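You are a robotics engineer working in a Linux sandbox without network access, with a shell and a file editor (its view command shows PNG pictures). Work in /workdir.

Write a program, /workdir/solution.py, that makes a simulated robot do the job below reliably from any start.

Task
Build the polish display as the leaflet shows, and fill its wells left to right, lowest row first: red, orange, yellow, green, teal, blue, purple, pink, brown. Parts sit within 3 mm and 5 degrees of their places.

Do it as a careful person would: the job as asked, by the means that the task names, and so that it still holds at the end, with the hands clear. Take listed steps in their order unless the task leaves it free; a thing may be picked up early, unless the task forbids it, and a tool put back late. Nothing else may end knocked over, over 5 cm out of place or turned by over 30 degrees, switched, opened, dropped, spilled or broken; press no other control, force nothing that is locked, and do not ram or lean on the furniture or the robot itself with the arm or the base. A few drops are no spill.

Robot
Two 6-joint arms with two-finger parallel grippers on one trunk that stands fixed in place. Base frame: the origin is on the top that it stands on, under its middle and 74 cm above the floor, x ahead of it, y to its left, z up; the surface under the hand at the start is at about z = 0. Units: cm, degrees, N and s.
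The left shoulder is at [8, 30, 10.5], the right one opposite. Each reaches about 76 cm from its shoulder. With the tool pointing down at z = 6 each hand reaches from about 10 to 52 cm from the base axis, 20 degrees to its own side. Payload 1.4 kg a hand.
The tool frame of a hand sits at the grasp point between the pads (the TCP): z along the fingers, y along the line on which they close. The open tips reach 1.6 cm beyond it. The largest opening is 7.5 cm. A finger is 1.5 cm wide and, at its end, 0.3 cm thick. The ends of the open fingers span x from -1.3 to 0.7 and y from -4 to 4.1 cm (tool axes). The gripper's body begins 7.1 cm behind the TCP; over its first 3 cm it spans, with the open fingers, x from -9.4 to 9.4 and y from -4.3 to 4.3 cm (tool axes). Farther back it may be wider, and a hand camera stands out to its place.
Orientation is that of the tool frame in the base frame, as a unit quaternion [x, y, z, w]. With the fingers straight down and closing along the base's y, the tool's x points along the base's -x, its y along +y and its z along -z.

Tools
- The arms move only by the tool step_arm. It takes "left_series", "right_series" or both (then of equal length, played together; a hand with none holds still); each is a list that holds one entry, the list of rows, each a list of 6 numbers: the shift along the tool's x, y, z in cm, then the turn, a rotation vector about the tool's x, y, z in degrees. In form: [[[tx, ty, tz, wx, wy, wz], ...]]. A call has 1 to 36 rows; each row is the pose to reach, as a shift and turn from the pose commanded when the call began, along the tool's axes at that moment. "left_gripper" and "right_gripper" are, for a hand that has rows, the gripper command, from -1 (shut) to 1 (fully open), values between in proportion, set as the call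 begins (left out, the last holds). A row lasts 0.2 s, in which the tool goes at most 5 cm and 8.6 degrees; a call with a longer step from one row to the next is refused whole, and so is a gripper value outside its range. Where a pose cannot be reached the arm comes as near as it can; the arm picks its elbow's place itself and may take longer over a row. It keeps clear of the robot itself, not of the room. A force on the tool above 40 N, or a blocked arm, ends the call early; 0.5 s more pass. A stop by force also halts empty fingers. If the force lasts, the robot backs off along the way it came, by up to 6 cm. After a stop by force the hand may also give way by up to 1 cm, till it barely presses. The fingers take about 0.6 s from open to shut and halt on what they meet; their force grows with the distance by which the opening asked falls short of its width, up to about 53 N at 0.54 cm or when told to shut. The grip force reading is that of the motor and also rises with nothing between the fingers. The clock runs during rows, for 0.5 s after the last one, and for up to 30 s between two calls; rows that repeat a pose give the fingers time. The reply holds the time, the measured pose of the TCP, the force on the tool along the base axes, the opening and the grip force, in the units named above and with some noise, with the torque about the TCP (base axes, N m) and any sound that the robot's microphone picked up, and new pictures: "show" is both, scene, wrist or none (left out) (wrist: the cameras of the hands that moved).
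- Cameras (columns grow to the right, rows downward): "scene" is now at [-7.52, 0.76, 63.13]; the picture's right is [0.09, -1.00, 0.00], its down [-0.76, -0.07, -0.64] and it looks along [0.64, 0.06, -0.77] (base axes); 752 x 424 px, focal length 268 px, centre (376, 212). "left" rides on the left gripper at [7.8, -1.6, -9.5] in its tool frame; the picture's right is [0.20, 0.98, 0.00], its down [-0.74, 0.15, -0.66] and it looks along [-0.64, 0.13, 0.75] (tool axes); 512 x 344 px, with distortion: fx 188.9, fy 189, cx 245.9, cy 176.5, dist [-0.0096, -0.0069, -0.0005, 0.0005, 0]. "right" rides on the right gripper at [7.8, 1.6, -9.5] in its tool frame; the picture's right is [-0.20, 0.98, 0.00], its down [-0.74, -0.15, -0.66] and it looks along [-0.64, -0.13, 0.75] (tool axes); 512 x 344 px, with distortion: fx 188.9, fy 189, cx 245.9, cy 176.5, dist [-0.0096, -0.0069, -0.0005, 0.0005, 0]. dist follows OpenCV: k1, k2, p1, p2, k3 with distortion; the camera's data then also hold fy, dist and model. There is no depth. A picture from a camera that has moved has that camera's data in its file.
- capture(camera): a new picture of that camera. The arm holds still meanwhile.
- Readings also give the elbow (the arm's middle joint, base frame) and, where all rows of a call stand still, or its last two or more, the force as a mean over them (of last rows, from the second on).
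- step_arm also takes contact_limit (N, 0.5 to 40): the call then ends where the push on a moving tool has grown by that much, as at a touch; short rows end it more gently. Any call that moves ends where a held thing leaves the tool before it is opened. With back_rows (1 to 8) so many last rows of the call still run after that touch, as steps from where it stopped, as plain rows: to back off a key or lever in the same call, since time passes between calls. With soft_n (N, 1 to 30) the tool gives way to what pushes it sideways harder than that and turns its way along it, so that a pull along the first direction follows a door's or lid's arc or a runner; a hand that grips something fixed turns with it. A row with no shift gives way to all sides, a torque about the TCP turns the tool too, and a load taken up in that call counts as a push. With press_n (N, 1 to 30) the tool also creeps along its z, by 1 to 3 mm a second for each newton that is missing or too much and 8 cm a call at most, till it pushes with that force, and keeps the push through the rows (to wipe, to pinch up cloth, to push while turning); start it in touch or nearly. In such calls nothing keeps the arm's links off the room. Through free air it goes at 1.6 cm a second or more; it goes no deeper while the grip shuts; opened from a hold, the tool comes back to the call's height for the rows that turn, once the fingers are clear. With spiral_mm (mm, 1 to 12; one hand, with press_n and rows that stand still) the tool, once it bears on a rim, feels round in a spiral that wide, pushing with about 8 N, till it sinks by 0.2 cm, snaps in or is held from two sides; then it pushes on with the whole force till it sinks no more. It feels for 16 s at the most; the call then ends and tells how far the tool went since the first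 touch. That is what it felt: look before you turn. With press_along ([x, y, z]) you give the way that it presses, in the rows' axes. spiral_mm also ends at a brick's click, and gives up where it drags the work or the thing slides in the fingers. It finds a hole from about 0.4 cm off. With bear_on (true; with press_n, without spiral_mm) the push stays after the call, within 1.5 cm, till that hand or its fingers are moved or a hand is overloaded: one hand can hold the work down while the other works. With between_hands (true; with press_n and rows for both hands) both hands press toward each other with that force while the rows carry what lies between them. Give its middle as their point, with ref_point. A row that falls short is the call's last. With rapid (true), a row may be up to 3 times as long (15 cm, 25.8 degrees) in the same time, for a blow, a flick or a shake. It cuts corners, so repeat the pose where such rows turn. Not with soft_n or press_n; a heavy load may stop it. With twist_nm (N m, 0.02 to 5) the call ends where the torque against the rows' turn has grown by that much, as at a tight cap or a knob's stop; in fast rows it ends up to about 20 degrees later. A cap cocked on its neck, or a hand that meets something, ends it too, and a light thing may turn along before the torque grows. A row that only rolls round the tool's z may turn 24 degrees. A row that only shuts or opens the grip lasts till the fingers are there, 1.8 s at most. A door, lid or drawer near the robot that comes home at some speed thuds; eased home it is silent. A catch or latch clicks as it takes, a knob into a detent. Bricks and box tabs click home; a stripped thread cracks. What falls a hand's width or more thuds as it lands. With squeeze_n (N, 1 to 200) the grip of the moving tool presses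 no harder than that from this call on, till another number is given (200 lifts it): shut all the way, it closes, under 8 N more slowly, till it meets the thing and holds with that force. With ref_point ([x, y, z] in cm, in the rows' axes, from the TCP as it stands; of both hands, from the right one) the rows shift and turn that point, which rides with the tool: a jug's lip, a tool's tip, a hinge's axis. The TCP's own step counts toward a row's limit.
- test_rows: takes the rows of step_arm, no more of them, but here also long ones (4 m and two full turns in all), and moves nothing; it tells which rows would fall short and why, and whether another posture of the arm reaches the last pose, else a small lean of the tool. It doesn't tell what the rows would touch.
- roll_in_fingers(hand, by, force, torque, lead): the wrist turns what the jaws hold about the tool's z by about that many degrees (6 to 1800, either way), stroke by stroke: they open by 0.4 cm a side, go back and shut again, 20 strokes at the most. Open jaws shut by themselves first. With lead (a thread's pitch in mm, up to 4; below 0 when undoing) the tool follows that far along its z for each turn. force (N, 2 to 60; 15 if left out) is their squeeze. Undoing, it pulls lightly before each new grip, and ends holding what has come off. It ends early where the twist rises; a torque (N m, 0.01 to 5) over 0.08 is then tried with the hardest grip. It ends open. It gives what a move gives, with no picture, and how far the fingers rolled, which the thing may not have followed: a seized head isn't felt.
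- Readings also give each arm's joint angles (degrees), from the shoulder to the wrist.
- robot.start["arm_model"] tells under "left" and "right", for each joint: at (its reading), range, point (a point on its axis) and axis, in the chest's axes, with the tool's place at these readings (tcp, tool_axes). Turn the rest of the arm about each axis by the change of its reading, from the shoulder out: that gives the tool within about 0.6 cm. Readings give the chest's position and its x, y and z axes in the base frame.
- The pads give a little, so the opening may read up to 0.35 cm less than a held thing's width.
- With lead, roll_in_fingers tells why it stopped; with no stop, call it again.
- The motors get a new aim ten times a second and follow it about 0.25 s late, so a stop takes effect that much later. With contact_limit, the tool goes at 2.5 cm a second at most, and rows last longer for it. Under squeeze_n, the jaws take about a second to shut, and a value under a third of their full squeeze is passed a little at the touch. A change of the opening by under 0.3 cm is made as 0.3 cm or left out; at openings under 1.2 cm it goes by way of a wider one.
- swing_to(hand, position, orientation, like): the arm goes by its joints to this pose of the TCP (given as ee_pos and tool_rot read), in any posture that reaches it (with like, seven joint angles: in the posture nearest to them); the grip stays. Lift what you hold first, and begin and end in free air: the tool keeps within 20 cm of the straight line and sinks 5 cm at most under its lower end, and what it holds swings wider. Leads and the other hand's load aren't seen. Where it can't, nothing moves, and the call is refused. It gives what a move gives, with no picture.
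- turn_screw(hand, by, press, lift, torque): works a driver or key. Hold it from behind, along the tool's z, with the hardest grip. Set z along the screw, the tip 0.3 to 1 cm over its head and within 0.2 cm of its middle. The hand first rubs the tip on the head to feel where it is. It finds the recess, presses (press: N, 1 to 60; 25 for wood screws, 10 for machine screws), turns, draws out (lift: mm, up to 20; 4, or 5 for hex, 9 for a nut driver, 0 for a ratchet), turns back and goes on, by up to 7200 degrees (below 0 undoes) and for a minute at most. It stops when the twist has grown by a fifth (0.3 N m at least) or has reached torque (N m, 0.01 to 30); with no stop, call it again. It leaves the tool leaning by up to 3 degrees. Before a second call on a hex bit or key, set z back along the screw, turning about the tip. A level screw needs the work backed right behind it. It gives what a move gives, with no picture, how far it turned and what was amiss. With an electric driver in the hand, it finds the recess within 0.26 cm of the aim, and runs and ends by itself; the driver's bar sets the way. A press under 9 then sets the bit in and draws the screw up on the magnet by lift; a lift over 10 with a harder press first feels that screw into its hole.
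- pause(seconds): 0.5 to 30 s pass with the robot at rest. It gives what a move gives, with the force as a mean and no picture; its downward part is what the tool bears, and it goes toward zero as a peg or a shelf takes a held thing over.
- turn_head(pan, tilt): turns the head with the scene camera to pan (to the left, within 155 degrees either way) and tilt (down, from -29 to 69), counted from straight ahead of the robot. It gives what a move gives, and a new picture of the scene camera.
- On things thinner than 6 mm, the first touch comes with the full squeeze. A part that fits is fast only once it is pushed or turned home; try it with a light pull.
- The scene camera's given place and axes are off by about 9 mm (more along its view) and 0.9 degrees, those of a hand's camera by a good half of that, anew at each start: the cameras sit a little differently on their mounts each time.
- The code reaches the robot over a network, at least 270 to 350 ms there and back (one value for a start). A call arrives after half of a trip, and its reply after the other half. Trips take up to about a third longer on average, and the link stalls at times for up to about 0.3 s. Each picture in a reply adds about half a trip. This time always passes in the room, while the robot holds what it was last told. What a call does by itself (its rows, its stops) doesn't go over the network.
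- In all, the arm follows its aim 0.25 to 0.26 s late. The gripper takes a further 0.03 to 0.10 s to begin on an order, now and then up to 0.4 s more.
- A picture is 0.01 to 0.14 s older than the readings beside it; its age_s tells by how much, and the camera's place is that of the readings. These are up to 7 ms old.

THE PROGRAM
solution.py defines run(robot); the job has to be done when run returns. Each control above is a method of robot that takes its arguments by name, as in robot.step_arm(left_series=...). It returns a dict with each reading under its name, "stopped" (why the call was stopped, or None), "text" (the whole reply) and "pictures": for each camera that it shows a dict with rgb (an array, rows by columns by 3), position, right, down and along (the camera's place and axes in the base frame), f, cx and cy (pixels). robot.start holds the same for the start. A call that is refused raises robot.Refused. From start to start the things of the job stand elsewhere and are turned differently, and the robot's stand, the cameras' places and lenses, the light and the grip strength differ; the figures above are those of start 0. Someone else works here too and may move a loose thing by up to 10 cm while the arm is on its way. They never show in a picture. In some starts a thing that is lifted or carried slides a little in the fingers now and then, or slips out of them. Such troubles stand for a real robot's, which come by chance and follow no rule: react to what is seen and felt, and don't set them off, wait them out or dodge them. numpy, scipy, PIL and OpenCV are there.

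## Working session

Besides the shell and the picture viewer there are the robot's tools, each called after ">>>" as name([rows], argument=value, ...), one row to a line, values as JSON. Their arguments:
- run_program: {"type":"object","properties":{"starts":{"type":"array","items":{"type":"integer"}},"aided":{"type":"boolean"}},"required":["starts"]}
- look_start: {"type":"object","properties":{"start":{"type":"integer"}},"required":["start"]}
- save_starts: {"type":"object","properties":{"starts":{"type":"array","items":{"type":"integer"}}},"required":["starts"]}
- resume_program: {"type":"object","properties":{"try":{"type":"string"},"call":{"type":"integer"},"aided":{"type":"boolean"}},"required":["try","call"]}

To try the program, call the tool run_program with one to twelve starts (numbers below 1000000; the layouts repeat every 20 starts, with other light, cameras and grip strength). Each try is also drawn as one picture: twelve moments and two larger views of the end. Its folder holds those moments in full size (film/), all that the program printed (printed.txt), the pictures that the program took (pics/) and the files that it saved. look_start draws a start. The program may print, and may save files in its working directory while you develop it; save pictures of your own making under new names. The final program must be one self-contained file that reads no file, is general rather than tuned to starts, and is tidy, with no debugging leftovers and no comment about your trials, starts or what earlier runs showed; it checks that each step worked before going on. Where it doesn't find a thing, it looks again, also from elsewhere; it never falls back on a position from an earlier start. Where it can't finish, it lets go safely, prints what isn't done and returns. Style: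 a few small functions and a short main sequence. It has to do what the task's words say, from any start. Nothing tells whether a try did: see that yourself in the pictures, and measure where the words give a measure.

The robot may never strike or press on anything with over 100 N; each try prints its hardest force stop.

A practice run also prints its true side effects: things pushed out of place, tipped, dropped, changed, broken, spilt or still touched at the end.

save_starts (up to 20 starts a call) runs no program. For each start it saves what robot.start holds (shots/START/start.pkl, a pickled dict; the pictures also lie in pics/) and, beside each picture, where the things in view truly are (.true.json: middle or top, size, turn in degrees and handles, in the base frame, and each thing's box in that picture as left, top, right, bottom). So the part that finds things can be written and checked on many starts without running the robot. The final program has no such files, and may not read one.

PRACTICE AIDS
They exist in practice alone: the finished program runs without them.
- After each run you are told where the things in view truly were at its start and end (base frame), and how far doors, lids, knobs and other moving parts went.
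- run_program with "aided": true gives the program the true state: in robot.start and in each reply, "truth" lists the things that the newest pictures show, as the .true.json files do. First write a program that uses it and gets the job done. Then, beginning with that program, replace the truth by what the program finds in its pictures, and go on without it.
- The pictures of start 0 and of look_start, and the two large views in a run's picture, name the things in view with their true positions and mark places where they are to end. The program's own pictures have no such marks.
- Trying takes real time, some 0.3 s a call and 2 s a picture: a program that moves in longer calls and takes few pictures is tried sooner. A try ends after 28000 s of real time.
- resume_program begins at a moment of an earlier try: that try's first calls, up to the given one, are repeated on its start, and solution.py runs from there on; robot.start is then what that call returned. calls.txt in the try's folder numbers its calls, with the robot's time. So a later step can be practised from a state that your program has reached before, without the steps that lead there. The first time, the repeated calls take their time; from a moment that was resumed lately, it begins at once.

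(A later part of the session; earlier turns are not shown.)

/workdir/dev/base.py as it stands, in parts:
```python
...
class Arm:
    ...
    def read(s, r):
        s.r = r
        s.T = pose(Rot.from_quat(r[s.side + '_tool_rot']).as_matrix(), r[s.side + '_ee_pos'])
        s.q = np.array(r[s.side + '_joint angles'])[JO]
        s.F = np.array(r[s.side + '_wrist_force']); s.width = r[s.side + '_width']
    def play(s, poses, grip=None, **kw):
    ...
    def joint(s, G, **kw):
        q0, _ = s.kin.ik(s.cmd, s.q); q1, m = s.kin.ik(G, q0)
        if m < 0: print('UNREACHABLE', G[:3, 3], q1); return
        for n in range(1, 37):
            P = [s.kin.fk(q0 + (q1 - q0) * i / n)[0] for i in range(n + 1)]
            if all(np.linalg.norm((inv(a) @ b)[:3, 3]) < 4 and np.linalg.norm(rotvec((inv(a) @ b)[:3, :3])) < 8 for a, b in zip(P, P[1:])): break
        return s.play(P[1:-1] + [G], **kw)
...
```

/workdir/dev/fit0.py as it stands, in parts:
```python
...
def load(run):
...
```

View /workdir/pics/a.png

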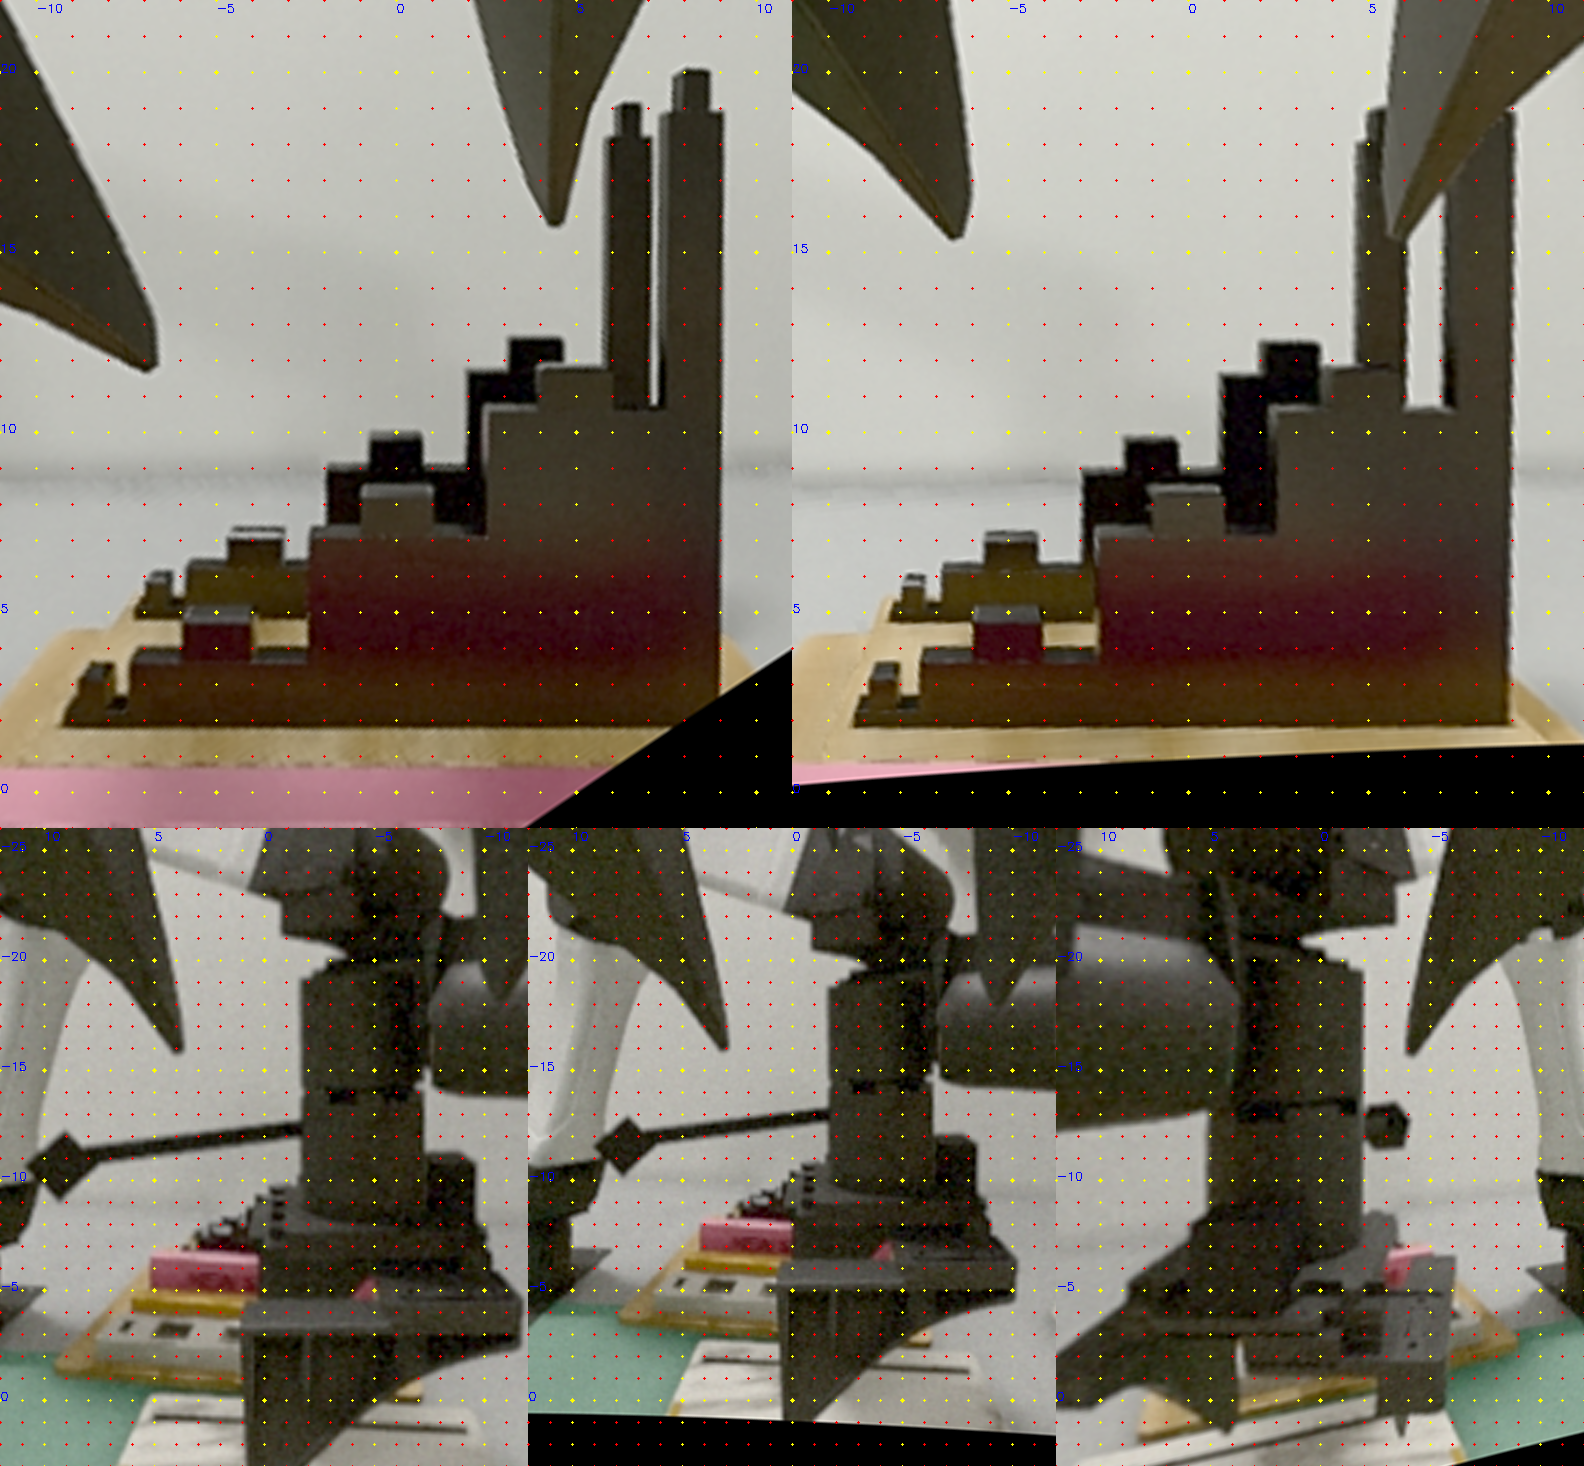

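```bash
cd /workdir
mkdir -p dev/src && cd dev/src && cat > 10_poses.py <<'E'
"""Builds the polish display and fills its wells.

Every part is followed in the pictures by its edges, in one Kalman filter that also learns where the
arms and cameras truly are. Grips, views and paths are planned against that model of the table.
Lengths are in cm. A part's frame lies at the middle of its underside, with x to the back, y to the
left and z up as it sits in the finished display.
"""
import itertools

import cv2
import numpy as np
from scipy.optimize import linear_sum_assignment
from scipy.spatial import ConvexHull
from scipy.spatial.transform import Rotation

inv, norm = np.linalg.inv, np.linalg.norm
X, Y, Z = np.eye(3)
DEG = np.pi / 180


# ---------------------------------------------------------------- poses

def pose(rotation, position):
    T = np.eye(4)
    T[:3, :3], T[:3, 3] = rotation, position
    return T


def shift(x=0., y=0., z=0.):
    return pose(np.eye(3), (x, y, z))


def turn(axis, degrees):
    """The turn about a unit axis; an array of angles gives an array of poses."""
    a = np.asarray(degrees, float)[..., None, None] * DEG
    K = np.zeros((4, 4))
    K[:3, :3] = np.cross(np.eye(3), axis)
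    return np.eye(4) + np.sin(a) * K + (1 - np.cos(a)) * (K @ K)


def about(point, T):
    """The motion T, with its turn taken about the point."""
    return shift(*point) @ T @ shift(*-np.asarray(point, float))


def to_pose(step):
    """The pose of a step: a shift and a rotation vector in radians."""
    return pose(cv2.Rodrigues(np.array(step[3:], float))[0], step[:3])


def to_step(T):
    return np.r_[T[:3, 3], Rotation.from_matrix(T[:3, :3]).as_rotvec()]


def adjoint(T):
    R = T[:3, :3]
    return np.block([[R, np.cross(T[:3, 3], R.T).T], [np.zeros((3, 3)), R]])


def apply(T, points):
    return np.asarray(points, float) @ np.swapaxes(T[..., :3, :3], -1, -2) + (T[..., None, :3, 3] if T.ndim > 2 else T[:3, 3])


def unit(v):
    return v / (norm(v, axis=-1, keepdims=True) + 1e-12)


def gap(A, B):
    """How far apart two poses are, in cm and in degrees."""
    step = to_step(inv(A) @ B)
    return norm(step[:3]), norm(step[3:]) / DEG


def between(A, B, cm=1., degrees=3.):
    """Poses on the straight way from A to B, without A, in steps no longer than given."""
    step = to_step(inv(A) @ B)
    n = int(max(norm(step[:3]) / cm, norm(step[3:]) / DEG / degrees)) + 1
    return [A @ to_pose(step * i / n) for i in range(1, n + 1)]


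def spread(cm, degrees):
    """Six standard deviations of a pose, each given once or for x, y and z."""
    return np.r_[np.ones(3) * cm, np.ones(3) * degrees * DEG]


# ---------------------------------------------------------------- the arms' build

DOWN = turn(Y, 180)
UPPER_ARM, FOREARM, WRIST = 26.4, 25.23, 7.39
LINKS = (shift(6, 0, 10.5), shift(x=2), shift(z=UPPER_ARM), shift(x=FOREARM), shift(z=-WRIST), shift())
AXES = (Z, Y, Y, Y, X, Z)
TOOL = DOWN @ shift(4.4, 0, 16.64)
JOINT_LOW = np.array([-130, -80, -101.7, -164.2, -88, -118])
JOINT_HIGH = np.array([130, 118, 71.2, 11.7, 88, 118])
SHOULDER_Y = 30.


def chain(joints, side):
    """The frames of the six links and of the tool; side is 1 for the left arm and -1 for the right."""
    frames = [shift(y=side * SHOULDER_Y)]
    for i, (link, axis) in enumerate(zip(LINKS, AXES)):
        frames.append(frames[-1] @ link @ turn(axis, joints[..., i]))
    return frames[1:] + [frames[-1] @ TOOL]


def solve_joints(tool, side):
    """The joint angles of a tool pose or an array of them; NaN where it is out of reach."""
    wrist = tool @ inv(TOOL)
    x, y, z = np.moveaxis(wrist[..., :3, 3] - (6, side * SHOULDER_Y, 10.5), -1, 0)
    heading = np.arctan2(y, x)
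    M = turn(Z, -heading / DEG) @ wrist
    lean = np.arctan2(M[..., 0, 2], M[..., 2, 2])
    x, z = np.hypot(x, y) - 2 + WRIST * np.sin(lean), z + WRIST * np.cos(lean)
    with np.errstate(invalid='ignore'):
        bend = np.arccos((x * x + z * z - UPPER_ARM ** 2 - FOREARM ** 2) / (2 * UPPER_ARM * FOREARM))
    shoulder = np.arctan2(x, z) - np.arctan2(FOREARM * np.sin(bend), UPPER_ARM + FOREARM * np.cos(bend))
    elbow = bend - np.pi / 2
    return np.stack([heading, shoulder, elbow, lean - shoulder - elbow, -np.arcsin(np.clip(M[..., 1, 2], -1, 1)),
                     np.arctan2(M[..., 1, 0], M[..., 1, 1])], -1) / DEG


def joint_room(joints):
    """Degrees left to the nearest joint limit."""
    return np.nan_to_num(np.minimum(joints - JOINT_LOW, JOINT_HIGH - joints).min(-1), nan=-99)


E
cat > 20_shapes.py <<'E'
# ---------------------------------------------------------------- shapes

def box(x, y, z):
    """A box from its three ranges; a single number is a size about zero."""
    return np.array([(-r / 2, r / 2) if np.isscalar(r) else r for r in (x, y, z)], float)


def corners(b):
    return np.array(list(itertools.product(*b)))


def planes(points, count=12):
    """The faces of a convex hull as rows (normal, offset), filled up to a fixed count."""
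    faces = np.unique(ConvexHull(points).equations.round(5), axis=0)
    return np.resize(faces, (count, 4)) if len(faces) <= count else faces


def spaced(low, high, step):
    return np.linspace(low, high, max(2, int(np.ceil((high - low) / step)) + 1))


def skin(boxes, step=.8):
    """Points all over the faces of boxes."""
    grids = [np.stack(np.meshgrid(*(spaced(*r, step) for r in b), indexing='ij'), -1).reshape(-1, 3) for b in boxes]
    return np.vstack([g[((g == b[:, 0]) | (g == b[:, 1])).any(1)] for g, b in zip(grids, boxes)])


def edge(a, b, face1, face2, radius=0., tone=0, rim=0, step=.3):
    """Points along an edge, as rows: place, direction, the normals of its two faces, its rounding, the index of
    the tone that it bounds, and whether it is a rim (seen on face 1, which is lighter than what lies toward face 2)
    or shows only as an outline."""
    a, b = np.array(a, float), np.array(b, float)
    n = max(2, round(norm(b - a) / step))
    places = a + (b - a) * ((np.arange(n)[:, None] + 1) / (n + 1))
    return np.c_[places, np.tile(np.r_[unit(b - a), face1, face2, radius, tone, rim], (n, 1))]


def outline(boxes, radius=0., step=.3):
    """The outer edges of boxes that touch each other."""
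    rows = []
    for b in boxes:
        for k, s, t in itertools.product(range(3), (0, 1), (0, 1)):
            i, j = (k + 1) % 3, (k + 2) % 3
            ends = np.zeros((2, 3))
            ends[:, k] = b[k] + (radius, -radius)
            ends[:, i], ends[:, j] = b[i, s] - (2 * s - 1) * radius, b[j, t] - (2 * t - 1) * radius
            e = edge(*ends, np.eye(3)[i] * (2 * s - 1), np.eye(3)[j] * (2 * t - 1), radius, step=step)
            touching = sum(((e[:, :3] > o[:, 0] - .1) & (e[:, :3] < o[:, 1] + .1)).all(1) for o in boxes)
            rows.append(e[touching == 1])
    return np.vstack(rows)


def rim(x, y, length, width, z, hole, inset=0., step=.3):
    """The edges of a rectangle on a light top: the top's own border, or that of a darker hole in it."""
    rows = []
    for out, reach, along, half in ((X, length / 2, Y, width / 2), (Y, width / 2, X, length / 2)):
        for s in (-1, 1):
            middle, run = (x, y, z) + s * reach * out, (half - inset) * along
            rows.append(edge(middle - run, middle + run, Z, -s * out if hole else s * out, rim=1, step=step))
    return np.vstack(rows)


def cylinder(radius, low, high, tone):
    """The outline of an upright cylinder and of its top."""
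    rows = [edge((0, 0, low), (0, 0, high), a, b, radius, tone) for a, b in ((X, Y), (Y, -X), (-X, -Y), (-Y, X))]
    for out in turn(Z, np.arange(0, 360, 20))[:, :3, 0]:
        rows.append([np.r_[radius * out + high * Z, np.cross(Z, out), Z, out, 0, tone, 0]])
    return np.vstack(rows)


class Shape:
    def __init__(self, boxes, edges):
        self.boxes, self.edges = np.array(boxes), np.vstack(edges)
        self.planes = np.array([planes(corners(b)) for b in boxes])
        self.skin = skin(boxes)
        self.bounds = np.c_[self.skin.min(0), self.skin.max(0)]
        self.middle = self.bounds.mean(1)


SLOT_Y, SLOT_FLOOR, FOOT_TOP, TRAY_TOP = 8.8, .6, 1.8, .8
TAB_HEIGHT, WELL_FLOOR, SHELF_TOP, BOTTLE_SHOULDER = 1.2, .4, 1.6, 3.2
WELL_Y = (5.2, 0., -5.2)
# The steps of a panel from front to back: middle, length, height, and the length of the tab on it.
STEPS = ((-8.3, 1.8, 2.2, .8), (-4.9, 5., 3.6, 2.), (.1, 5., 7.1, 2.), (5.1, 5., 10.6, 2.), (8.4, 1.6, 18.9, .8))
PANEL_BOXES = [b for x, length, top, tab in STEPS for b in (
    box((x - length / 2, x + length / 2), .8, (0, top)), box((x - tab / 2, x + tab / 2), .8, (top, top + TAB_HEIGHT)))]
BOTTLE_BODY = box(2.6, 2.6, (0, BOTTLE_SHOULDER))

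FOOT = Shape([box(20, 22, (0, FOOT_TOP))],
             [rim(0, 0, 20, 22, FOOT_TOP, False, .6, .8), edge((-9.24, -4.5, FOOT_TOP), (-9.24, 4.5, FOOT_TOP), Z, -X, rim=1, step=.6)]
             + [rim(0, y, 18.44, .84, FOOT_TOP, True, step=.4) for y in (-SLOT_Y, SLOT_Y)])
PANEL = Shape(PANEL_BOXES, [outline(PANEL_BOXES)])
SHELF = Shape([box(4.2, 20.6, (0, SHELF_TOP))],
              [rim(0, 0, 4.2, 20.6, SHELF_TOP, False, .3, .5)] + [rim(0, y, 2.68, 2.68, SHELF_TOP, True, step=.4) for y in WELL_Y]
              + [rim(0, y, 2.06, .86, SHELF_TOP, True) for y in (-SLOT_Y, SLOT_Y)])
RAIL = Shape([box(1.6, 20.6, (0, 1.8))], [outline([box(1.6, 20.6, (0, 1.8))], .08)])
HEADER = Shape([box(1.6, 20.6, (0, 3.6))], [outline([box(1.6, 20.6, (0, 3.6))], .08)])
BOTTLE = Shape([BOTTLE_BODY, box(1.4, 1.4, (BOTTLE_SHOULDER, 6.4))],
               [outline([BOTTLE_BODY], .2, .2), cylinder(.7, BOTTLE_SHOULDER + .3, 6.4, 1)])

# The finger on the tool's +y side, with its inner face at y = 0, as a tip and a root.
FINGER = (np.array([(.7, 0, 1.55), (.7, .25, 1.55), (-.5, 0, 1.55), (-.5, .25, 1.55),
                    (.7, 0, -1.2), (.7, .65, -1.2), (-3.6, 0, -1.2), (-3.6, .65, -1.2)]),
          np.array([(.7, 0, -1.2), (.7, .65, -1.2), (-3.6, 0, -1.2), (-3.6, .65, -1.2),
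                    (.7, .3, -5), (.7, 2.4, -5), (-8.3, .3, -5), (-8.3, 2.4, -5)]))
FINGER_BASE = box((-9.4, .7), (.3, 2.4), (-7.1, -5))
PALM = box((-9.4, .7), 9.4, (-10, -6.1))
FULL_OPENING = 7.5


def finger_skin():
    """Points on the faces of the finger."""
    rows = [skin([FINGER_BASE], 1.1)]
    for part in FINGER:
        for t in np.linspace(0, 1, 5):
            a, b, c, _ = part[:4] + t * (part[4:] - part[:4])
            rows.append([(x, y, a[2]) for x in spaced(c[0], a[0], .9) for y in spaced(a[1], b[1], 1.1)])
    return np.unique(np.vstack(rows).round(2), axis=0)


def balls(a, b, radius):
    """Balls along a line, as rows (middle, radius)."""
    n = int(norm(np.subtract(b, a)) / radius * 1.3) + 2
    return np.c_[np.linspace(a, b, n), np.full(n, radius)]


FINGER_SKIN = finger_skin()
FINGER_PLANES = np.array([planes(p) for p in (*FINGER, corners(FINGER_BASE))])
# Balls that cover the links, by the index of their frame in chain().
LINK_BALLS = {0: balls((0, 0, -7), (1, 0, 0), 5.5), 1: balls((0, 0, 2), (0, 0, UPPER_ARM), 4.8), 2: balls((0, 0, 1.5), (FOREARM, 0, 0), 4.3),
              3: balls((4, 0, -WRIST), (7.5, 0, -WRIST), 3.8), 5: balls((0, 0, 1), (0, 0, -6), 3.3)}


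E
cat > 30_vision.py <<'E'
# ---------------------------------------------------------------- pictures

# Hue in degrees, its tolerance, and the saturation at which a colour begins.
HUES = {'red': (0, 11, .55), 'orange': (22, 8, .66), 'yellow': (51, 8, .62), 'green': (122, 20, .5), 'teal': (183, 16, .5),
        'blue': (228, 16, .5), 'purple': (283, 18, .5), 'pink': (336, 16, .25), 'brown': (22, 13, .55), 'gold': (41, 10, .66)}


def ramp(value, middle, width):
    return np.clip((value - middle) / width + .5, 0, 1)


def sample(image, pixels):
    """The image's values at an array of pixels, zero outside it."""
    flat = pixels.reshape(-1, 2).astype(np.float32)
    rows = np.resize(flat, (len(flat) // 1024 + 1, 1024, 2))
    values = cv2.remap(image, rows, None, cv2.INTER_LINEAR).reshape(-1, *image.shape[2:])
    return values[:len(flat)].reshape(pixels.shape[:-1] + image.shape[2:])


class Picture:
    def __init__(self, data, camera):
        self.camera = camera
        self.focal, self.centre = np.array([data['f'], data.get('fy', data['f'])]), np.array([data['cx'], data['cy']])
        self.distortion = np.array(data.get('dist', np.zeros(5)), float)
        rgb = data['rgb'].astype(np.float32)
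        self.size = np.array(rgb.shape[1::-1])
        plain = rgb[(rgb.min(2) > .72 * rgb.max(2)) & (rgb.min(2) > 60)]
        cast = np.median(plain / plain.mean(1, keepdims=True), 0) if len(plain) > 500 else 1
        self.rgb = (rgb / cast * 200 / np.percentile(rgb.mean(2), 97)).astype(np.float32)
        self.hsv = cv2.cvtColor(self.rgb, cv2.COLOR_RGB2HSV)
        self.cache = {}

    def project(self, points):
        """The pixels of points in the camera's frame."""
        x, y = np.moveaxis(points[..., :2] / np.maximum(points[..., 2:], .5), -1, 0)
        k1, k2, p1, p2, k3 = self.distortion
        r = np.minimum(x * x + y * y, 3.5)
        scale = 1 + r * (k1 + r * (k2 + r * k3))
        bent = x * scale + 2 * p1 * x * y + p2 * (r + 2 * x * x), y * scale + p1 * (r + 2 * y * y) + 2 * p2 * x * y
        return np.stack(bent, -1) * self.focal + self.centre

    def rays(self, pixels):
        flat = cv2.undistortPoints(((pixels - self.centre) / self.focal).reshape(-1, 1, 2), np.eye(3), self.distortion)
        return np.c_[flat[:, 0], np.ones(len(flat))]

    def contains(self, points, border=3):
        pixels = self.project(points)
        return (pixels > border).all(-1) & (pixels < self.size - 1 - border).all(-1) & (points[..., 2] > 2)

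    def tone(self, name):
        """How much each pixel has of a tone, from 0 to about 1."""
        if name not in self.cache:
            hue, saturation, value = np.moveaxis(self.hsv, 2, 0)
            if name == 'white':
                amount = self.rgb.min(2) / 160
            elif name == 'black':
                amount = 1 - self.rgb[..., 1] / 130
            else:
                middle, tolerance, least = HUES[name]
                off = np.abs((hue - middle + 180) % 360 - 180)
                amount = ramp(-off, -tolerance, tolerance) * ramp(saturation, least, .25) * ramp(value, 30, 30)
                if name in ('brown', 'orange'):
                    amount = amount * ramp(value * (1 if name == 'orange' else -1), 115 if name == 'orange' else -115, 50)
            self.cache[name] = amount.astype(np.float32)
        return self.cache[name]

    def slopes(self, name, blur):
        """The gradient of a tone, or with no name of the colours, scaled so that a step of 1 gives about 1."""
        if (name, blur) not in self.cache:
            image = cv2.GaussianBlur(self.tone(name) if name else self.rgb / 200, (0, 0), blur)
            self.cache[name, blur] = [cv2.Sobel(image, -1, *d) * np.hypot(blur, .8) * .31 for d in ((1, 0), (0, 1))]
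        return self.cache[name, blur]

    def slope(self, name, blur, pixels, normals):
        du, dv = (sample(image, pixels) for image in self.slopes(name, blur))
        return du * normals[..., 0] + dv * normals[..., 1] if name else du * normals[..., :1] + dv * normals[..., 1:]


def hidden(eye, points, solids):
    """Which points lie in or behind convex solids, given by their planes."""
    at_eye = solids[..., :3] @ eye + solids[..., 3]
    rate = (solids[..., :3] @ (points - eye).T).astype(np.float32)
    with np.errstate(divide='ignore', invalid='ignore'):
        crossing = -at_eye[..., None].astype(np.float32) / rate
    enter = np.where(rate < 0, crossing, 0).max(1)
    leave = np.where(rate >= 0, crossing, 1).min(1)
    return ((np.maximum(enter, 0) < np.minimum(leave, 1))).any(0)


def grown(solids, margin):
    return solids - (0, 0, 0, margin)


def seen_edges(shape, eye):
    """The edge points of a shape that show from the eye: place, direction, way toward more of the tone, tone index."""
    e = shape.edges
    place, along, face1, face2, radius, is_rim = e[:, :3], e[:, 3:6], e[:, 6:9], e[:, 9:12], e[:, 12:13], e[:, 14] > 0
    view = unit(eye - place)
    facing1, facing2 = (face1 * view).sum(1), (face2 * view).sum(1)
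    out = unit(np.cross(along, view))
    out *= np.sign((out * (face1 + face2)).sum(1))[:, None]
    out[is_rim] = face2[is_rim]
    place = place + radius * out
    shows = np.where(is_rim, facing1 > .15, facing1 * facing2 < 0) & (np.abs((along * view).sum(1)) < .97)
    shows[shows] = ~hidden(eye, place[shows] + .03 * out[shows], grown(shape.planes, -.05 - .6 * radius.max()))
    return np.c_[place, along, -out, e[:, 13]][shows]


class EdgeFit:
    """Fits the pose of a shape before a camera to one picture, from a guess and its covariance."""

    def __init__(self, picture, edges, tones, guess, covariance):
        self.picture, self.tones, self.guess, self.covariance = picture, tones, guess, covariance
        pixels = picture.project(apply(guess, edges[:, :3]))
        self.edges = edges[np.unique(np.c_[pixels // 2.5, edges[:, 6:9].round()], axis=0, return_index=True)[1]]

    def lay(self, step):
        """The edges' pixels, their normals and the pixels' derivatives by a further step."""
        T, project, places = self.guess @ to_pose(step), self.picture.project, self.edges[:, :3]
        points = apply(T, places)
        pixels = project(points)
        by_shift = np.stack([(project(points + .01 * d) - pixels) * 100 for d in T[:3, :3].T], -1)
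        along, inward = (np.einsum('nij,nj->ni', by_shift, self.edges[:, k:k + 3]) for k in (3, 6))
        normals = unit(along[:, ::-1] * (1, -1))
        normals *= np.sign((normals * inward).sum(1))[:, None]
        return pixels, normals, np.concatenate([by_shift, np.cross(places[:, None], by_shift)], -1)

    def tone_slope(self, blur, pixels, normals):
        slope = np.zeros(pixels.shape[:-1], np.float32)
        for index, tone in enumerate(self.tones):
            these = self.edges[:, 9] == index
            if these.any():
                slope[these] = self.picture.slope(tone, blur, pixels[these], normals[these, None])
        return slope

    def starts(self):
        """The likeliest few steps, found by drawing from the covariance and closing in."""
        pixels, normals, derivative = self.lay(np.zeros(6))
        root = np.linalg.cholesky(self.covariance + np.eye(6) * 1e-12)
        moves = derivative @ root
        doubt = np.sqrt((moves ** 2).sum((1, 2)).mean())
        if doubt < 1.2:
            return [np.zeros(6)]
        random = np.random.default_rng(0)
        draws = random.normal(size=(int(min(2500, 150 * doubt)), 6)) * 1.2
        for blur in (3, 2, 1.2)[int(doubt < 5):]:
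            slope = self.tone_slope(blur, pixels[:, None] + np.swapaxes(moves @ draws.T, 1, 2), normals)
            best = draws[np.argsort(.3 * (draws ** 2).sum(1) - np.tanh(slope * 5).sum(0))[:25]]
            draws = np.vstack([best, best[random.integers(25, size=500)] + random.normal(size=(500, 6)) * min(.5, .8 * blur / doubt)])
        return [root @ draw for draw in best[[0, 2, 8]]]

    def offsets(self, pixels, normals, reach):
        """How far along each normal the picture's edge lies, and how clear it is (0 to 1)."""
        d = np.arange(-reach - 1, reach + 1.1, .5)
        line = pixels[:, None] + d[:, None] * normals[:, None]
        slope = self.tone_slope(.7, line, normals)
        strength = slope if self.tones[0] in ('white', 'black') else norm(self.picture.slope(None, .7, line, normals[:, None]), axis=-1)
        before, peak, after = strength[:, :-4], strength[:, 2:-2], strength[:, 4:]
        is_peak = (peak >= strength[:, 1:-3]) & (peak > strength[:, 3:-1])
        clear = np.minimum(slope[:, 2:-2], peak * 2) * is_peak
        pick = np.arange(len(pixels)), (clear * np.exp(-.5 * (d[2:-2] / reach) ** 2)).argmax(1)
        fine = .5 * (before - after)[pick] / np.minimum((before - 2 * peak + after)[pick], -1e-6)
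        return d[2:-2][pick[1]] + np.clip(fine, -.5, .5), ramp(clear[pick], .11, .14)

    def settle(self, step):
        """From a first step: the share of the edges found, and the fit's information matrix and vector."""
        prior = inv(self.covariance + np.eye(6) * 1e-12)
        for reach in (3.5, 2.5, 2, 1.5):
            pixels, normals, derivative = self.lay(step)
            offset, clear = self.offsets(pixels, normals, reach)
            rows = np.einsum('ni,nij->nj', normals, derivative)
            target = offset + rows @ step
            for _ in range(3):
                miss = target - rows @ step
                weight = clear / (1 + (miss / (.4 * reach)) ** 2) ** 2 / .6 ** 2
                information, vector = rows.T @ (rows * weight[:, None]), rows.T @ (weight * target)
                step = np.linalg.solve(information + prior, vector)
        found = (clear > .2) & (np.abs(target - rows @ step) < 1)
        return found.mean() - .3 * step @ prior @ step / len(found), information, vector, step

    def best(self):
        return max((self.settle(step) for step in self.starts()), key=lambda fit: fit[0])


E
cat > 40_world.py <<'E'
# ---------------------------------------------------------------- the estimate of where everything is

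class Filter:
    """One Kalman filter over the errors of all frames."""

    def __init__(self):
        self.covariance, self.blocks = np.zeros((0, 0)), []

    def add(self, owner, deviations):
        n, m = len(self.covariance), len(deviations)
        self.covariance = np.pad(self.covariance, (0, m))
        self.covariance[n:, n:] = np.diag(deviations ** 2)
        self.blocks.append((owner, slice(n, n + m)))
        return slice(n, n + m)

    def fade(self, block, keep, deviations):
        """Keeps a share of what is known about a block and adds new doubt."""
        keep = np.ones(len(deviations)) * keep
        self.covariance[block] *= keep[:, None]
        self.covariance[:, block] *= keep
        self.covariance[block, block] += np.diag(deviations ** 2)

    def relation(self, frame, base):
        """The pose of a frame in a base, its derivative by the errors, and its covariance."""
        T = frame.pose()
        derivative = adjoint(inv(T)) @ (frame.twists() - base.twists())
        return inv(base.pose()) @ T, derivative, derivative @ self.covariance @ derivative.T

    def correct(self, derivative, information, vector):
        cross = self.covariance @ derivative.T
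        gain = cross @ inv(np.eye(6) + information @ derivative @ cross)
        self.covariance -= gain @ information @ cross.T
        self.covariance = (self.covariance + self.covariance.T) / 2
        for owner, block in self.blocks:
            owner.nudge((gain @ vector)[block])

    def tie(self, frame, base, wanted, deviations):
        """Takes it as measured that a frame has the wanted pose in a base."""
        T, derivative, _ = self.relation(frame, base)
        information = np.diag(deviations ** -2.)
        self.correct(derivative, information, information @ to_step(inv(T) @ wanted))


class Ground:
    """The robot's base frame."""

    def __init__(self, filter):
        self.filter = filter

    def pose(self):
        return np.eye(4)

    def twists(self):
        return np.zeros((6, len(self.filter.covariance)))


class Frame:
    """An uncertain pose that rides on a parent."""

    def __init__(self, parent, local, deviations):
        self.filter, self.parent, self.local = parent.filter, parent, local
        self.block = self.filter.add(self, deviations)

    def pose(self):
        return self.parent.pose() @ self.local

    def twists(self):
        twists = self.parent.twists()
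        twists[:, self.block] += adjoint(self.pose())
        return twists

    def nudge(self, step):
        self.local = self.local @ to_pose(step)

    def loosen(self, deviations):
        self.filter.fade(self.block, 1, deviations)

    def reset(self, parent, local, deviations):
        self.parent, self.local = parent, local
        self.filter.fade(self.block, 0, deviations)

    def attach(self, parent):
        """Lets the frame ride on another parent from where it is."""
        self.local, derivative, _ = self.filter.relation(self, parent)
        self.parent, covariance = parent, self.filter.covariance
        covariance[self.block] = derivative @ covariance
        covariance[:, self.block] = covariance @ derivative.T


class Thing(Frame):
    def __init__(self, name, shape, tones, parent, local, deviations):
        super().__init__(parent, local, deviations)
        self.name, self.shape, self.tones = name, shape, tones

    def solids(self):
        return self.shape.planes @ inv(self.pose())

    def middle(self):
        return apply(self.pose(), self.shape.middle)


class Hand:
    """The true pose of a tool: its reading, with each joint off by an offset, a sag under weight and some play."""
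    OFFSET = np.array([.7, .7, .9, 2., 2.2, 2.5])
    SAG = np.array([0, .03, .15, .2, .55, 1.])
    PLAY = np.array([.09, .05, .07, .1, .12, .18])
    MASSES = ((1, (0, 0, 13), 1.2), (2, (13, 0, 0), 1.), (3, (2, 0, -4), .4), (4, (0, 0, 0), .4), (6, (-3, 0, -9), .8))

    def __init__(self, ground, side):
        self.filter, self.side = ground.filter, side
        self.stand = Frame(ground, shift(6, side * SHOULDER_Y), spread(.15, .2))
        self.errors = np.r_[np.zeros(6), self.SAG, np.zeros(6)]
        self.block = self.filter.add(self, np.r_[self.OFFSET, self.SAG * .6, self.PLAY])
        self.joints = None

    def take(self, reading):
        """Takes a new reading of the tool's pose; the play is drawn anew in the joints that have moved."""
        joints = solve_joints(reading, self.side)
        if self.joints is not None:
            keep = np.exp(-np.abs(joints - self.joints) / 2.5)
            self.errors[12:] *= keep
            self.filter.fade(self.block, np.r_[np.ones(12), keep], np.r_[np.zeros(12), self.PLAY * np.sqrt(1 - keep ** 2)])
        self.reading, self.joints, self.mix = reading, joints, self.mixing(joints)

    def mixing(self, joints):
        """The matrix that turns the errors into degrees at each joint."""
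        frames, torques = chain(joints, self.side), np.zeros(6)
        for link, point, mass in self.MASSES:
            place = apply(frames[link], point)
            for j in range(min(link + 1, 6)):
                (x, y, _), axis = place - frames[j][:3, 3], frames[j][:3, :3] @ AXES[j]
                torques[j] += .098 * mass * (x * axis[1] - y * axis[0])
        return np.hstack([np.eye(6), np.diag(torques), np.eye(6)])

    def misplacement(self):
        return self.stand.pose() @ shift(-6, -self.side * SHOULDER_Y)

    def frames(self):
        return self.misplacement() @ np.array(chain(self.joints + self.mix @ self.errors, self.side))

    def pose(self):
        return self.frames()[6]

    def twists(self):
        frames = self.frames()[:6]
        axes = np.einsum('nij,nj->ni', frames[:, :3, :3], AXES)
        twists = self.stand.twists()
        twists[:, self.block] = np.c_[np.cross(frames[:, :3, 3], axes), axes].T @ self.mix * DEG
        return twists

    def nudge(self, step):
        self.errors += step

    def joints_for(self, tool):
        """The joint readings at which the tool truly has this pose, or these poses."""
        joints = solve_joints(inv(self.misplacement()) @ tool, self.side)
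        last = joints.reshape(-1, 6)[-1]
        return joints - (self.mix if np.isnan(last).any() else self.mixing(last)) @ self.errors


E
cd .. && cat > t7.py <<'E'
import glob,pickle
for f in sorted(glob.glob('src/[1-4]*.py')): exec(open(f).read())
np.set_printoptions(precision=2, suppress=True, linewidth=170)
st,L=pickle.load(open('../runs/004_start0/log.pkl','rb'))
for side,c,r in L[::12]:
    T=pose(Rotation.from_quat(r[side+'_tool_rot']).as_matrix(), r[side+'_ee_pos']); sg=1 if side=='left' else -1
    q=solve_joints(T,sg); j=np.array(r[side+'_joint angles'])[[0,1,3,4,5,6]]
    print(q-np.array([-sg*j[0],j[1],j[2]-103.75,j[3]-76.25,sg*(j[4]-90),sg*j[5]]), gap(T,chain(q,sg)[6]))
print(len(FINGER_SKIN),[(len(s.edges),len(s.skin)) for s in (FOOT,PANEL,SHELF,RAIL,BOTTLE)],FINGER_PLANES.shape)
E
python3 t7.py
```

```text
[ 0.    0.   -0.03  0.06  0.09  0.03] (np.float64(1.1546319456101628e-14), np.float64(9.305613426546168e-16))
[-0.04 -0.07  0.14 -0.04  0.    0.1 ] (np.float64(6.4047456679787536e-15), np.float64(4.1803447678229935e-15))
[-0.01  0.06 -0.13  0.14  0.06  0.01] (np.float64(7.53644380168212e-15), np.float64(7.897726085866278e-15))
[ 0.38  0.07 -0.07  0.12 -0.27 -0.26] (np.float64(1.1201704679945691e-14), np.float64(1.1400888688310296e-14))
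[ 0.04  0.03 -0.05  0.08 -0.09 -0.04] (np.float64(1.0658141036401503e-14), np.float64(7.185056494950855e-15))
[-0.01 -0.14  0.11 -0.09 -0.03  0.01] (np.float64(8.140289677804162e-15), np.float64(1.171057386246573e-14))
[-0.07 -0.1   0.05 -0.03  0.1   0.04] (np.float64(3.66205343881779e-15), np.float64(5.7955191027893815e-15))
239 [(307, 1720), (626, 836), (218, 442), (312, 274), (202, 140)] (3, 12, 4)
```

```bash
cd /workdir/dev && cat > t8.py <<'E'
import glob,pickle,json
for f in sorted(glob.glob('src/[1-4]*.py')): exec(open(f).read())
np.set_printoptions(precision=2, suppress=True, linewidth=170)
st,L=pickle.load(open('../runs/006_start0/log.pkl','rb'))
P=[r['pictures']['right'] for s,c,r in L if 'right' in r['pictures']]; print('cam steadiness',np.std([p['position'] for p in P],0),np.std([p['along'] for p in P],0)*57)
Q=[r['right_tool_rot'] for s,c,r in L[-20:] if 'right_tool_rot' in r]; print('quat',np.std(Q,0)*114)
def rng(v): return f'{min(v)}..{max(v)}' if v else '-'
for s in (0,2,3,4,5,6,10,19):
    t=[t for t in json.load(open(f'../shots/{s}/pics/000_scene.true.json'))['things'] if 'foot' in t['name']][0]
    F=shift(*t['centre'][:2])@turn(Z,t['yaw']+90); print(s,t['centre'][:2],t['yaw']+90)
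    for side in (1,-1):
        out=[]
        for name,x,z,ys in (('top shelf',5.1,14.8,(0,)),('header',8.4,23.7,(0,4,-4)),('rail',-8.3,6.5,(0,))):
            for y in ys:
                out.append(f'{name}{y} '+' '.join(rng([p for p in range(-40,75,5) if joint_room(solve_joints(F@shift(x,y,z)@turn(Z,yaw)@turn(Y,-p)@DOWN,side))>3]) for yaw in (-90,90)))
        for y in (5.2,-5.2):
            out.append(f'well{y} '+' '.join(rng([p for p in range(-40,75,5) if joint_room(solve_joints(F@shift(5.1,y,18.5)@turn(Z,yaw)@turn(Y,-p)@DOWN,side))>3]) for yaw in (0,-45*side)))
        print('   ',side,' | '.join(out))
E
python3 t8.py
```

```text
cam steadiness [0.08 0.02 0.01] [0.04 0.01 0.07]
quat [0.   0.07 0.12 0.15]
0 [34.3, 9.0] 0.0
    1 top shelf0 10..70 -40..-5 | header0 50..70 -40..-35 | header4 55..70 - | header-4 45..70 -40..-35 | rail0 -25..70 -40..-40 | well5.2 15..70 15..70 | well-5.2 20..70 20..70
    -1 top shelf0 - 30..70 | header0 - 55..70 | header4 - 60..70 | header-4 - 50..70 | rail0 - 5..70 | well5.2 55..70 40..70 | well-5.2 30..70 25..70
2 [38.4, 5.7] 2.0
    1 top shelf0 20..70 -40..-20 | header0 55..70 -40..-40 | header4 55..70 - | header-4 55..70 - | rail0 -15..70 - | well5.2 20..70 20..70 | well-5.2 30..70 25..70
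    -1 top shelf0 - 35..70 | header0 - 60..70 | header4 - 65..70 | header-4 - 60..70 | rail0 - 0..70 | well5.2 50..70 40..70 | well-5.2 30..70 25..70
3 [38.8, 16.1] -6.0
    1 top shelf0 25..65 -40..-10 | header0 - - | header4 - - | header-4 - - | rail0 -40..70 -40..15 | well5.2 15..70 20..70 | well-5.2 20..70 20..70
    -1 top shelf0 - 50..70 | header0 - 65..70 | header4 - - | header-4 - 60..70 | rail0 - 20..70 | well5.2 - 60..70 | well-5.2 55..70 40..70
4 [37.6, 4.8] -2.0
    1 top shelf0 20..70 -40..-10 | header0 55..70 -40..-40 | header4 60..70 - | header-4 55..70 -40..-40 | rail0 -15..70 - | well5.2 20..70 20..70 | well-5.2 30..70 25..70
    -1 top shelf0 - 30..70 | header0 - 55..70 | header4 - 60..70 | header-4 - 50..70 | rail0 - 0..70 | well5.2 50..70 40..70 | well-5.2 30..70 25..70
5 [35.3, 1.4] 2.0
    1 top shelf0 20..70 - | header0 45..70 - | header4 45..70 -40..-35 | header-4 50..70 - | rail0 -10..70 - | well5.2 20..70 20..70 | well-5.2 35..70 25..70
    -1 top shelf0 - 25..70 | header0 - 50..70 | header4 - 55..70 | header-4 -40..-35 50..70 | rail0 - -10..70 | well5.2 40..70 30..70 | well-5.2 25..70 20..70
6 [31.2, 10.0] 1.0
    1 top shelf0 5..70 -40..-10 | header0 40..70 -40..-35 | header4 50..70 -40..-40 | header-4 40..70 -40..-30 | rail0 -25..70 - | well5.2 10..70 10..70 | well-5.2 20..70 15..70
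    -1 top shelf0 - 30..70 | header0 - 50..70 | header4 - 55..70 | header-4 - 45..70 | rail0 - 0..70 | well5.2 55..70 40..70 | well-5.2 30..70 25..70
10 [37.9, 22.7] 10.0
    1 top shelf0 10..70 -40..0 | header0 - - | header4 - - | header-4 65..70 - | rail0 -40..70 -40..5 | well5.2 15..70 15..70 | well-5.2 15..70 15..70
    -1 top shelf0 - 70..70 | header0 - - | header4 - - | header-4 - - | rail0 - 30..70 | well5.2 - 70..70 | well-5.2 65..70 50..70
19 [38.0, 12.4] -10.0
    1 top shelf0 25..70 -40..-10 | header0 - - | header4 - - | header-4 - - | rail0 -35..70 -40..10 | well5.2 15..70 20..70 | well-5.2 20..70 20..70
    -1 top shelf0 - 40..70 | header0 - 60..70 | header4 - 65..70 | header-4 - 55..70 | rail0 - 15..70 | well5.2 - 50..70 | well-5.2 45..70 30..70
```

```bash
cd /workdir/dev
python3 - <<'E'
import pickle,numpy as np
np.set_printoptions(precision=4, suppress=True, linewidth=170)
st,L=pickle.load(open('../runs/006_start0/log.pkl','rb'))
for s,c,r in L[-30:-12]:
    if 'right' in r['pictures']: p=r['pictures']['right']; print('   cam',p['position'],p['along'],p['age_s'])
    if 'right_ee_pos' in r: print(r['right_ee_pos'],r['right_tool_rot'],r['right_joint angles'],r['right_wrist_force'])
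E
```

```text
[39.85, -29.76, 13.08] [0.004, 1.0, 0.002, 0.001] [0.2, 24.9, 0.0, 72.7, 82.2, 89.8, 0.7] [0.8, -0.3, 0.2]
[29.93, -19.97, 19.99] [-0.248, 0.934, 0.066, 0.248] [21.2, -18.0, 0.0, 104.5, 64.1, 85.7, -7.4] [3.5, 1.5, 4.7]
[29.89, -19.99, 19.94] [-0.249, 0.934, 0.067, 0.247] [21.2, -18.1, 0.0, 104.8, 64.0, 85.6, -7.5] [0.7, 0.4, 0.9]
[33.83, -4.21, 25.48] [0.66, -0.582, -0.285, -0.38] [28.9, -2.7, 0.0, 90.3, 52.4, 45.8, -51.5] [3.5, 1.1, 2.6]
   cam [ 32.92 -16.39  23.94] [0.0757 0.9875 0.1378] 0.102
[33.86, -4.12, 25.45] [0.66, -0.581, -0.285, -0.381] [29.0, -2.7, 0.0, 90.4, 52.1, 45.7, -51.5] [-0.6, -0.3, -1.4]
[33.86, -4.12, 25.45] [0.661, -0.58, -0.285, -0.381] [29.0, -2.7, 0.0, 90.4, 52.1, 45.7, -51.5] [0.1, 0.1, -1.0]
[33.86, -4.12, 25.46] [0.661, -0.58, -0.285, -0.381] [29.0, -2.7, 0.0, 90.4, 52.1, 45.7, -51.5] [-0.3, -0.5, -1.0]
   cam [ 32.93 -16.38  23.95] [0.0755 0.9875 0.138 ] 0.116
[33.86, -4.11, 25.46] [0.661, -0.58, -0.285, -0.381] [29.0, -2.7, 0.0, 90.4, 52.1, 45.7, -51.5] [-0.3, -0.8, -1.2]
[33.86, -4.11, 25.47] [0.661, -0.58, -0.285, -0.381] [29.0, -2.7, 0.0, 90.4, 52.1, 45.7, -51.5] [0.3, -0.1, -0.5]
   cam [ 32.93 -16.38  23.95] [0.0754 0.9875 0.1382] 0.106
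[33.87, -4.11, 25.47] [0.661, -0.58, -0.285, -0.381] [29.0, -2.7, 0.0, 90.4, 52.1, 45.7, -51.5] [0.1, 0.2, -0.6]
[33.87, -4.11, 25.48] [0.661, -0.58, -0.285, -0.381] [29.0, -2.7, 0.0, 90.4, 52.1, 45.7, -51.5] [0.0, -0.4, 0.2]
   cam [ 32.93 -16.38  23.96] [0.0754 0.9875 0.1384] 0.113
[33.67, -4.16, 25.43] [0.661, -0.582, -0.287, -0.378] [29.0, -2.7, 0.0, 90.4, 52.6, 45.5, -51.5] [-0.2, -0.4, 0.3]
[33.67, -4.16, 25.43] [0.661, -0.582, -0.287, -0.378] [29.0, -2.7, 0.0, 90.4, 52.6, 45.5, -51.5] [-0.9, -1.2, 0.9]
   cam [ 32.75 -16.43  23.92] [0.0747 0.9879 0.1354] 0.115
[33.66, -4.16, 25.43] [0.661, -0.582, -0.287, -0.378] [29.0, -2.7, 0.0, 90.4, 52.6, 45.5, -51.5] [-0.2, -1.6, -0.1]
```

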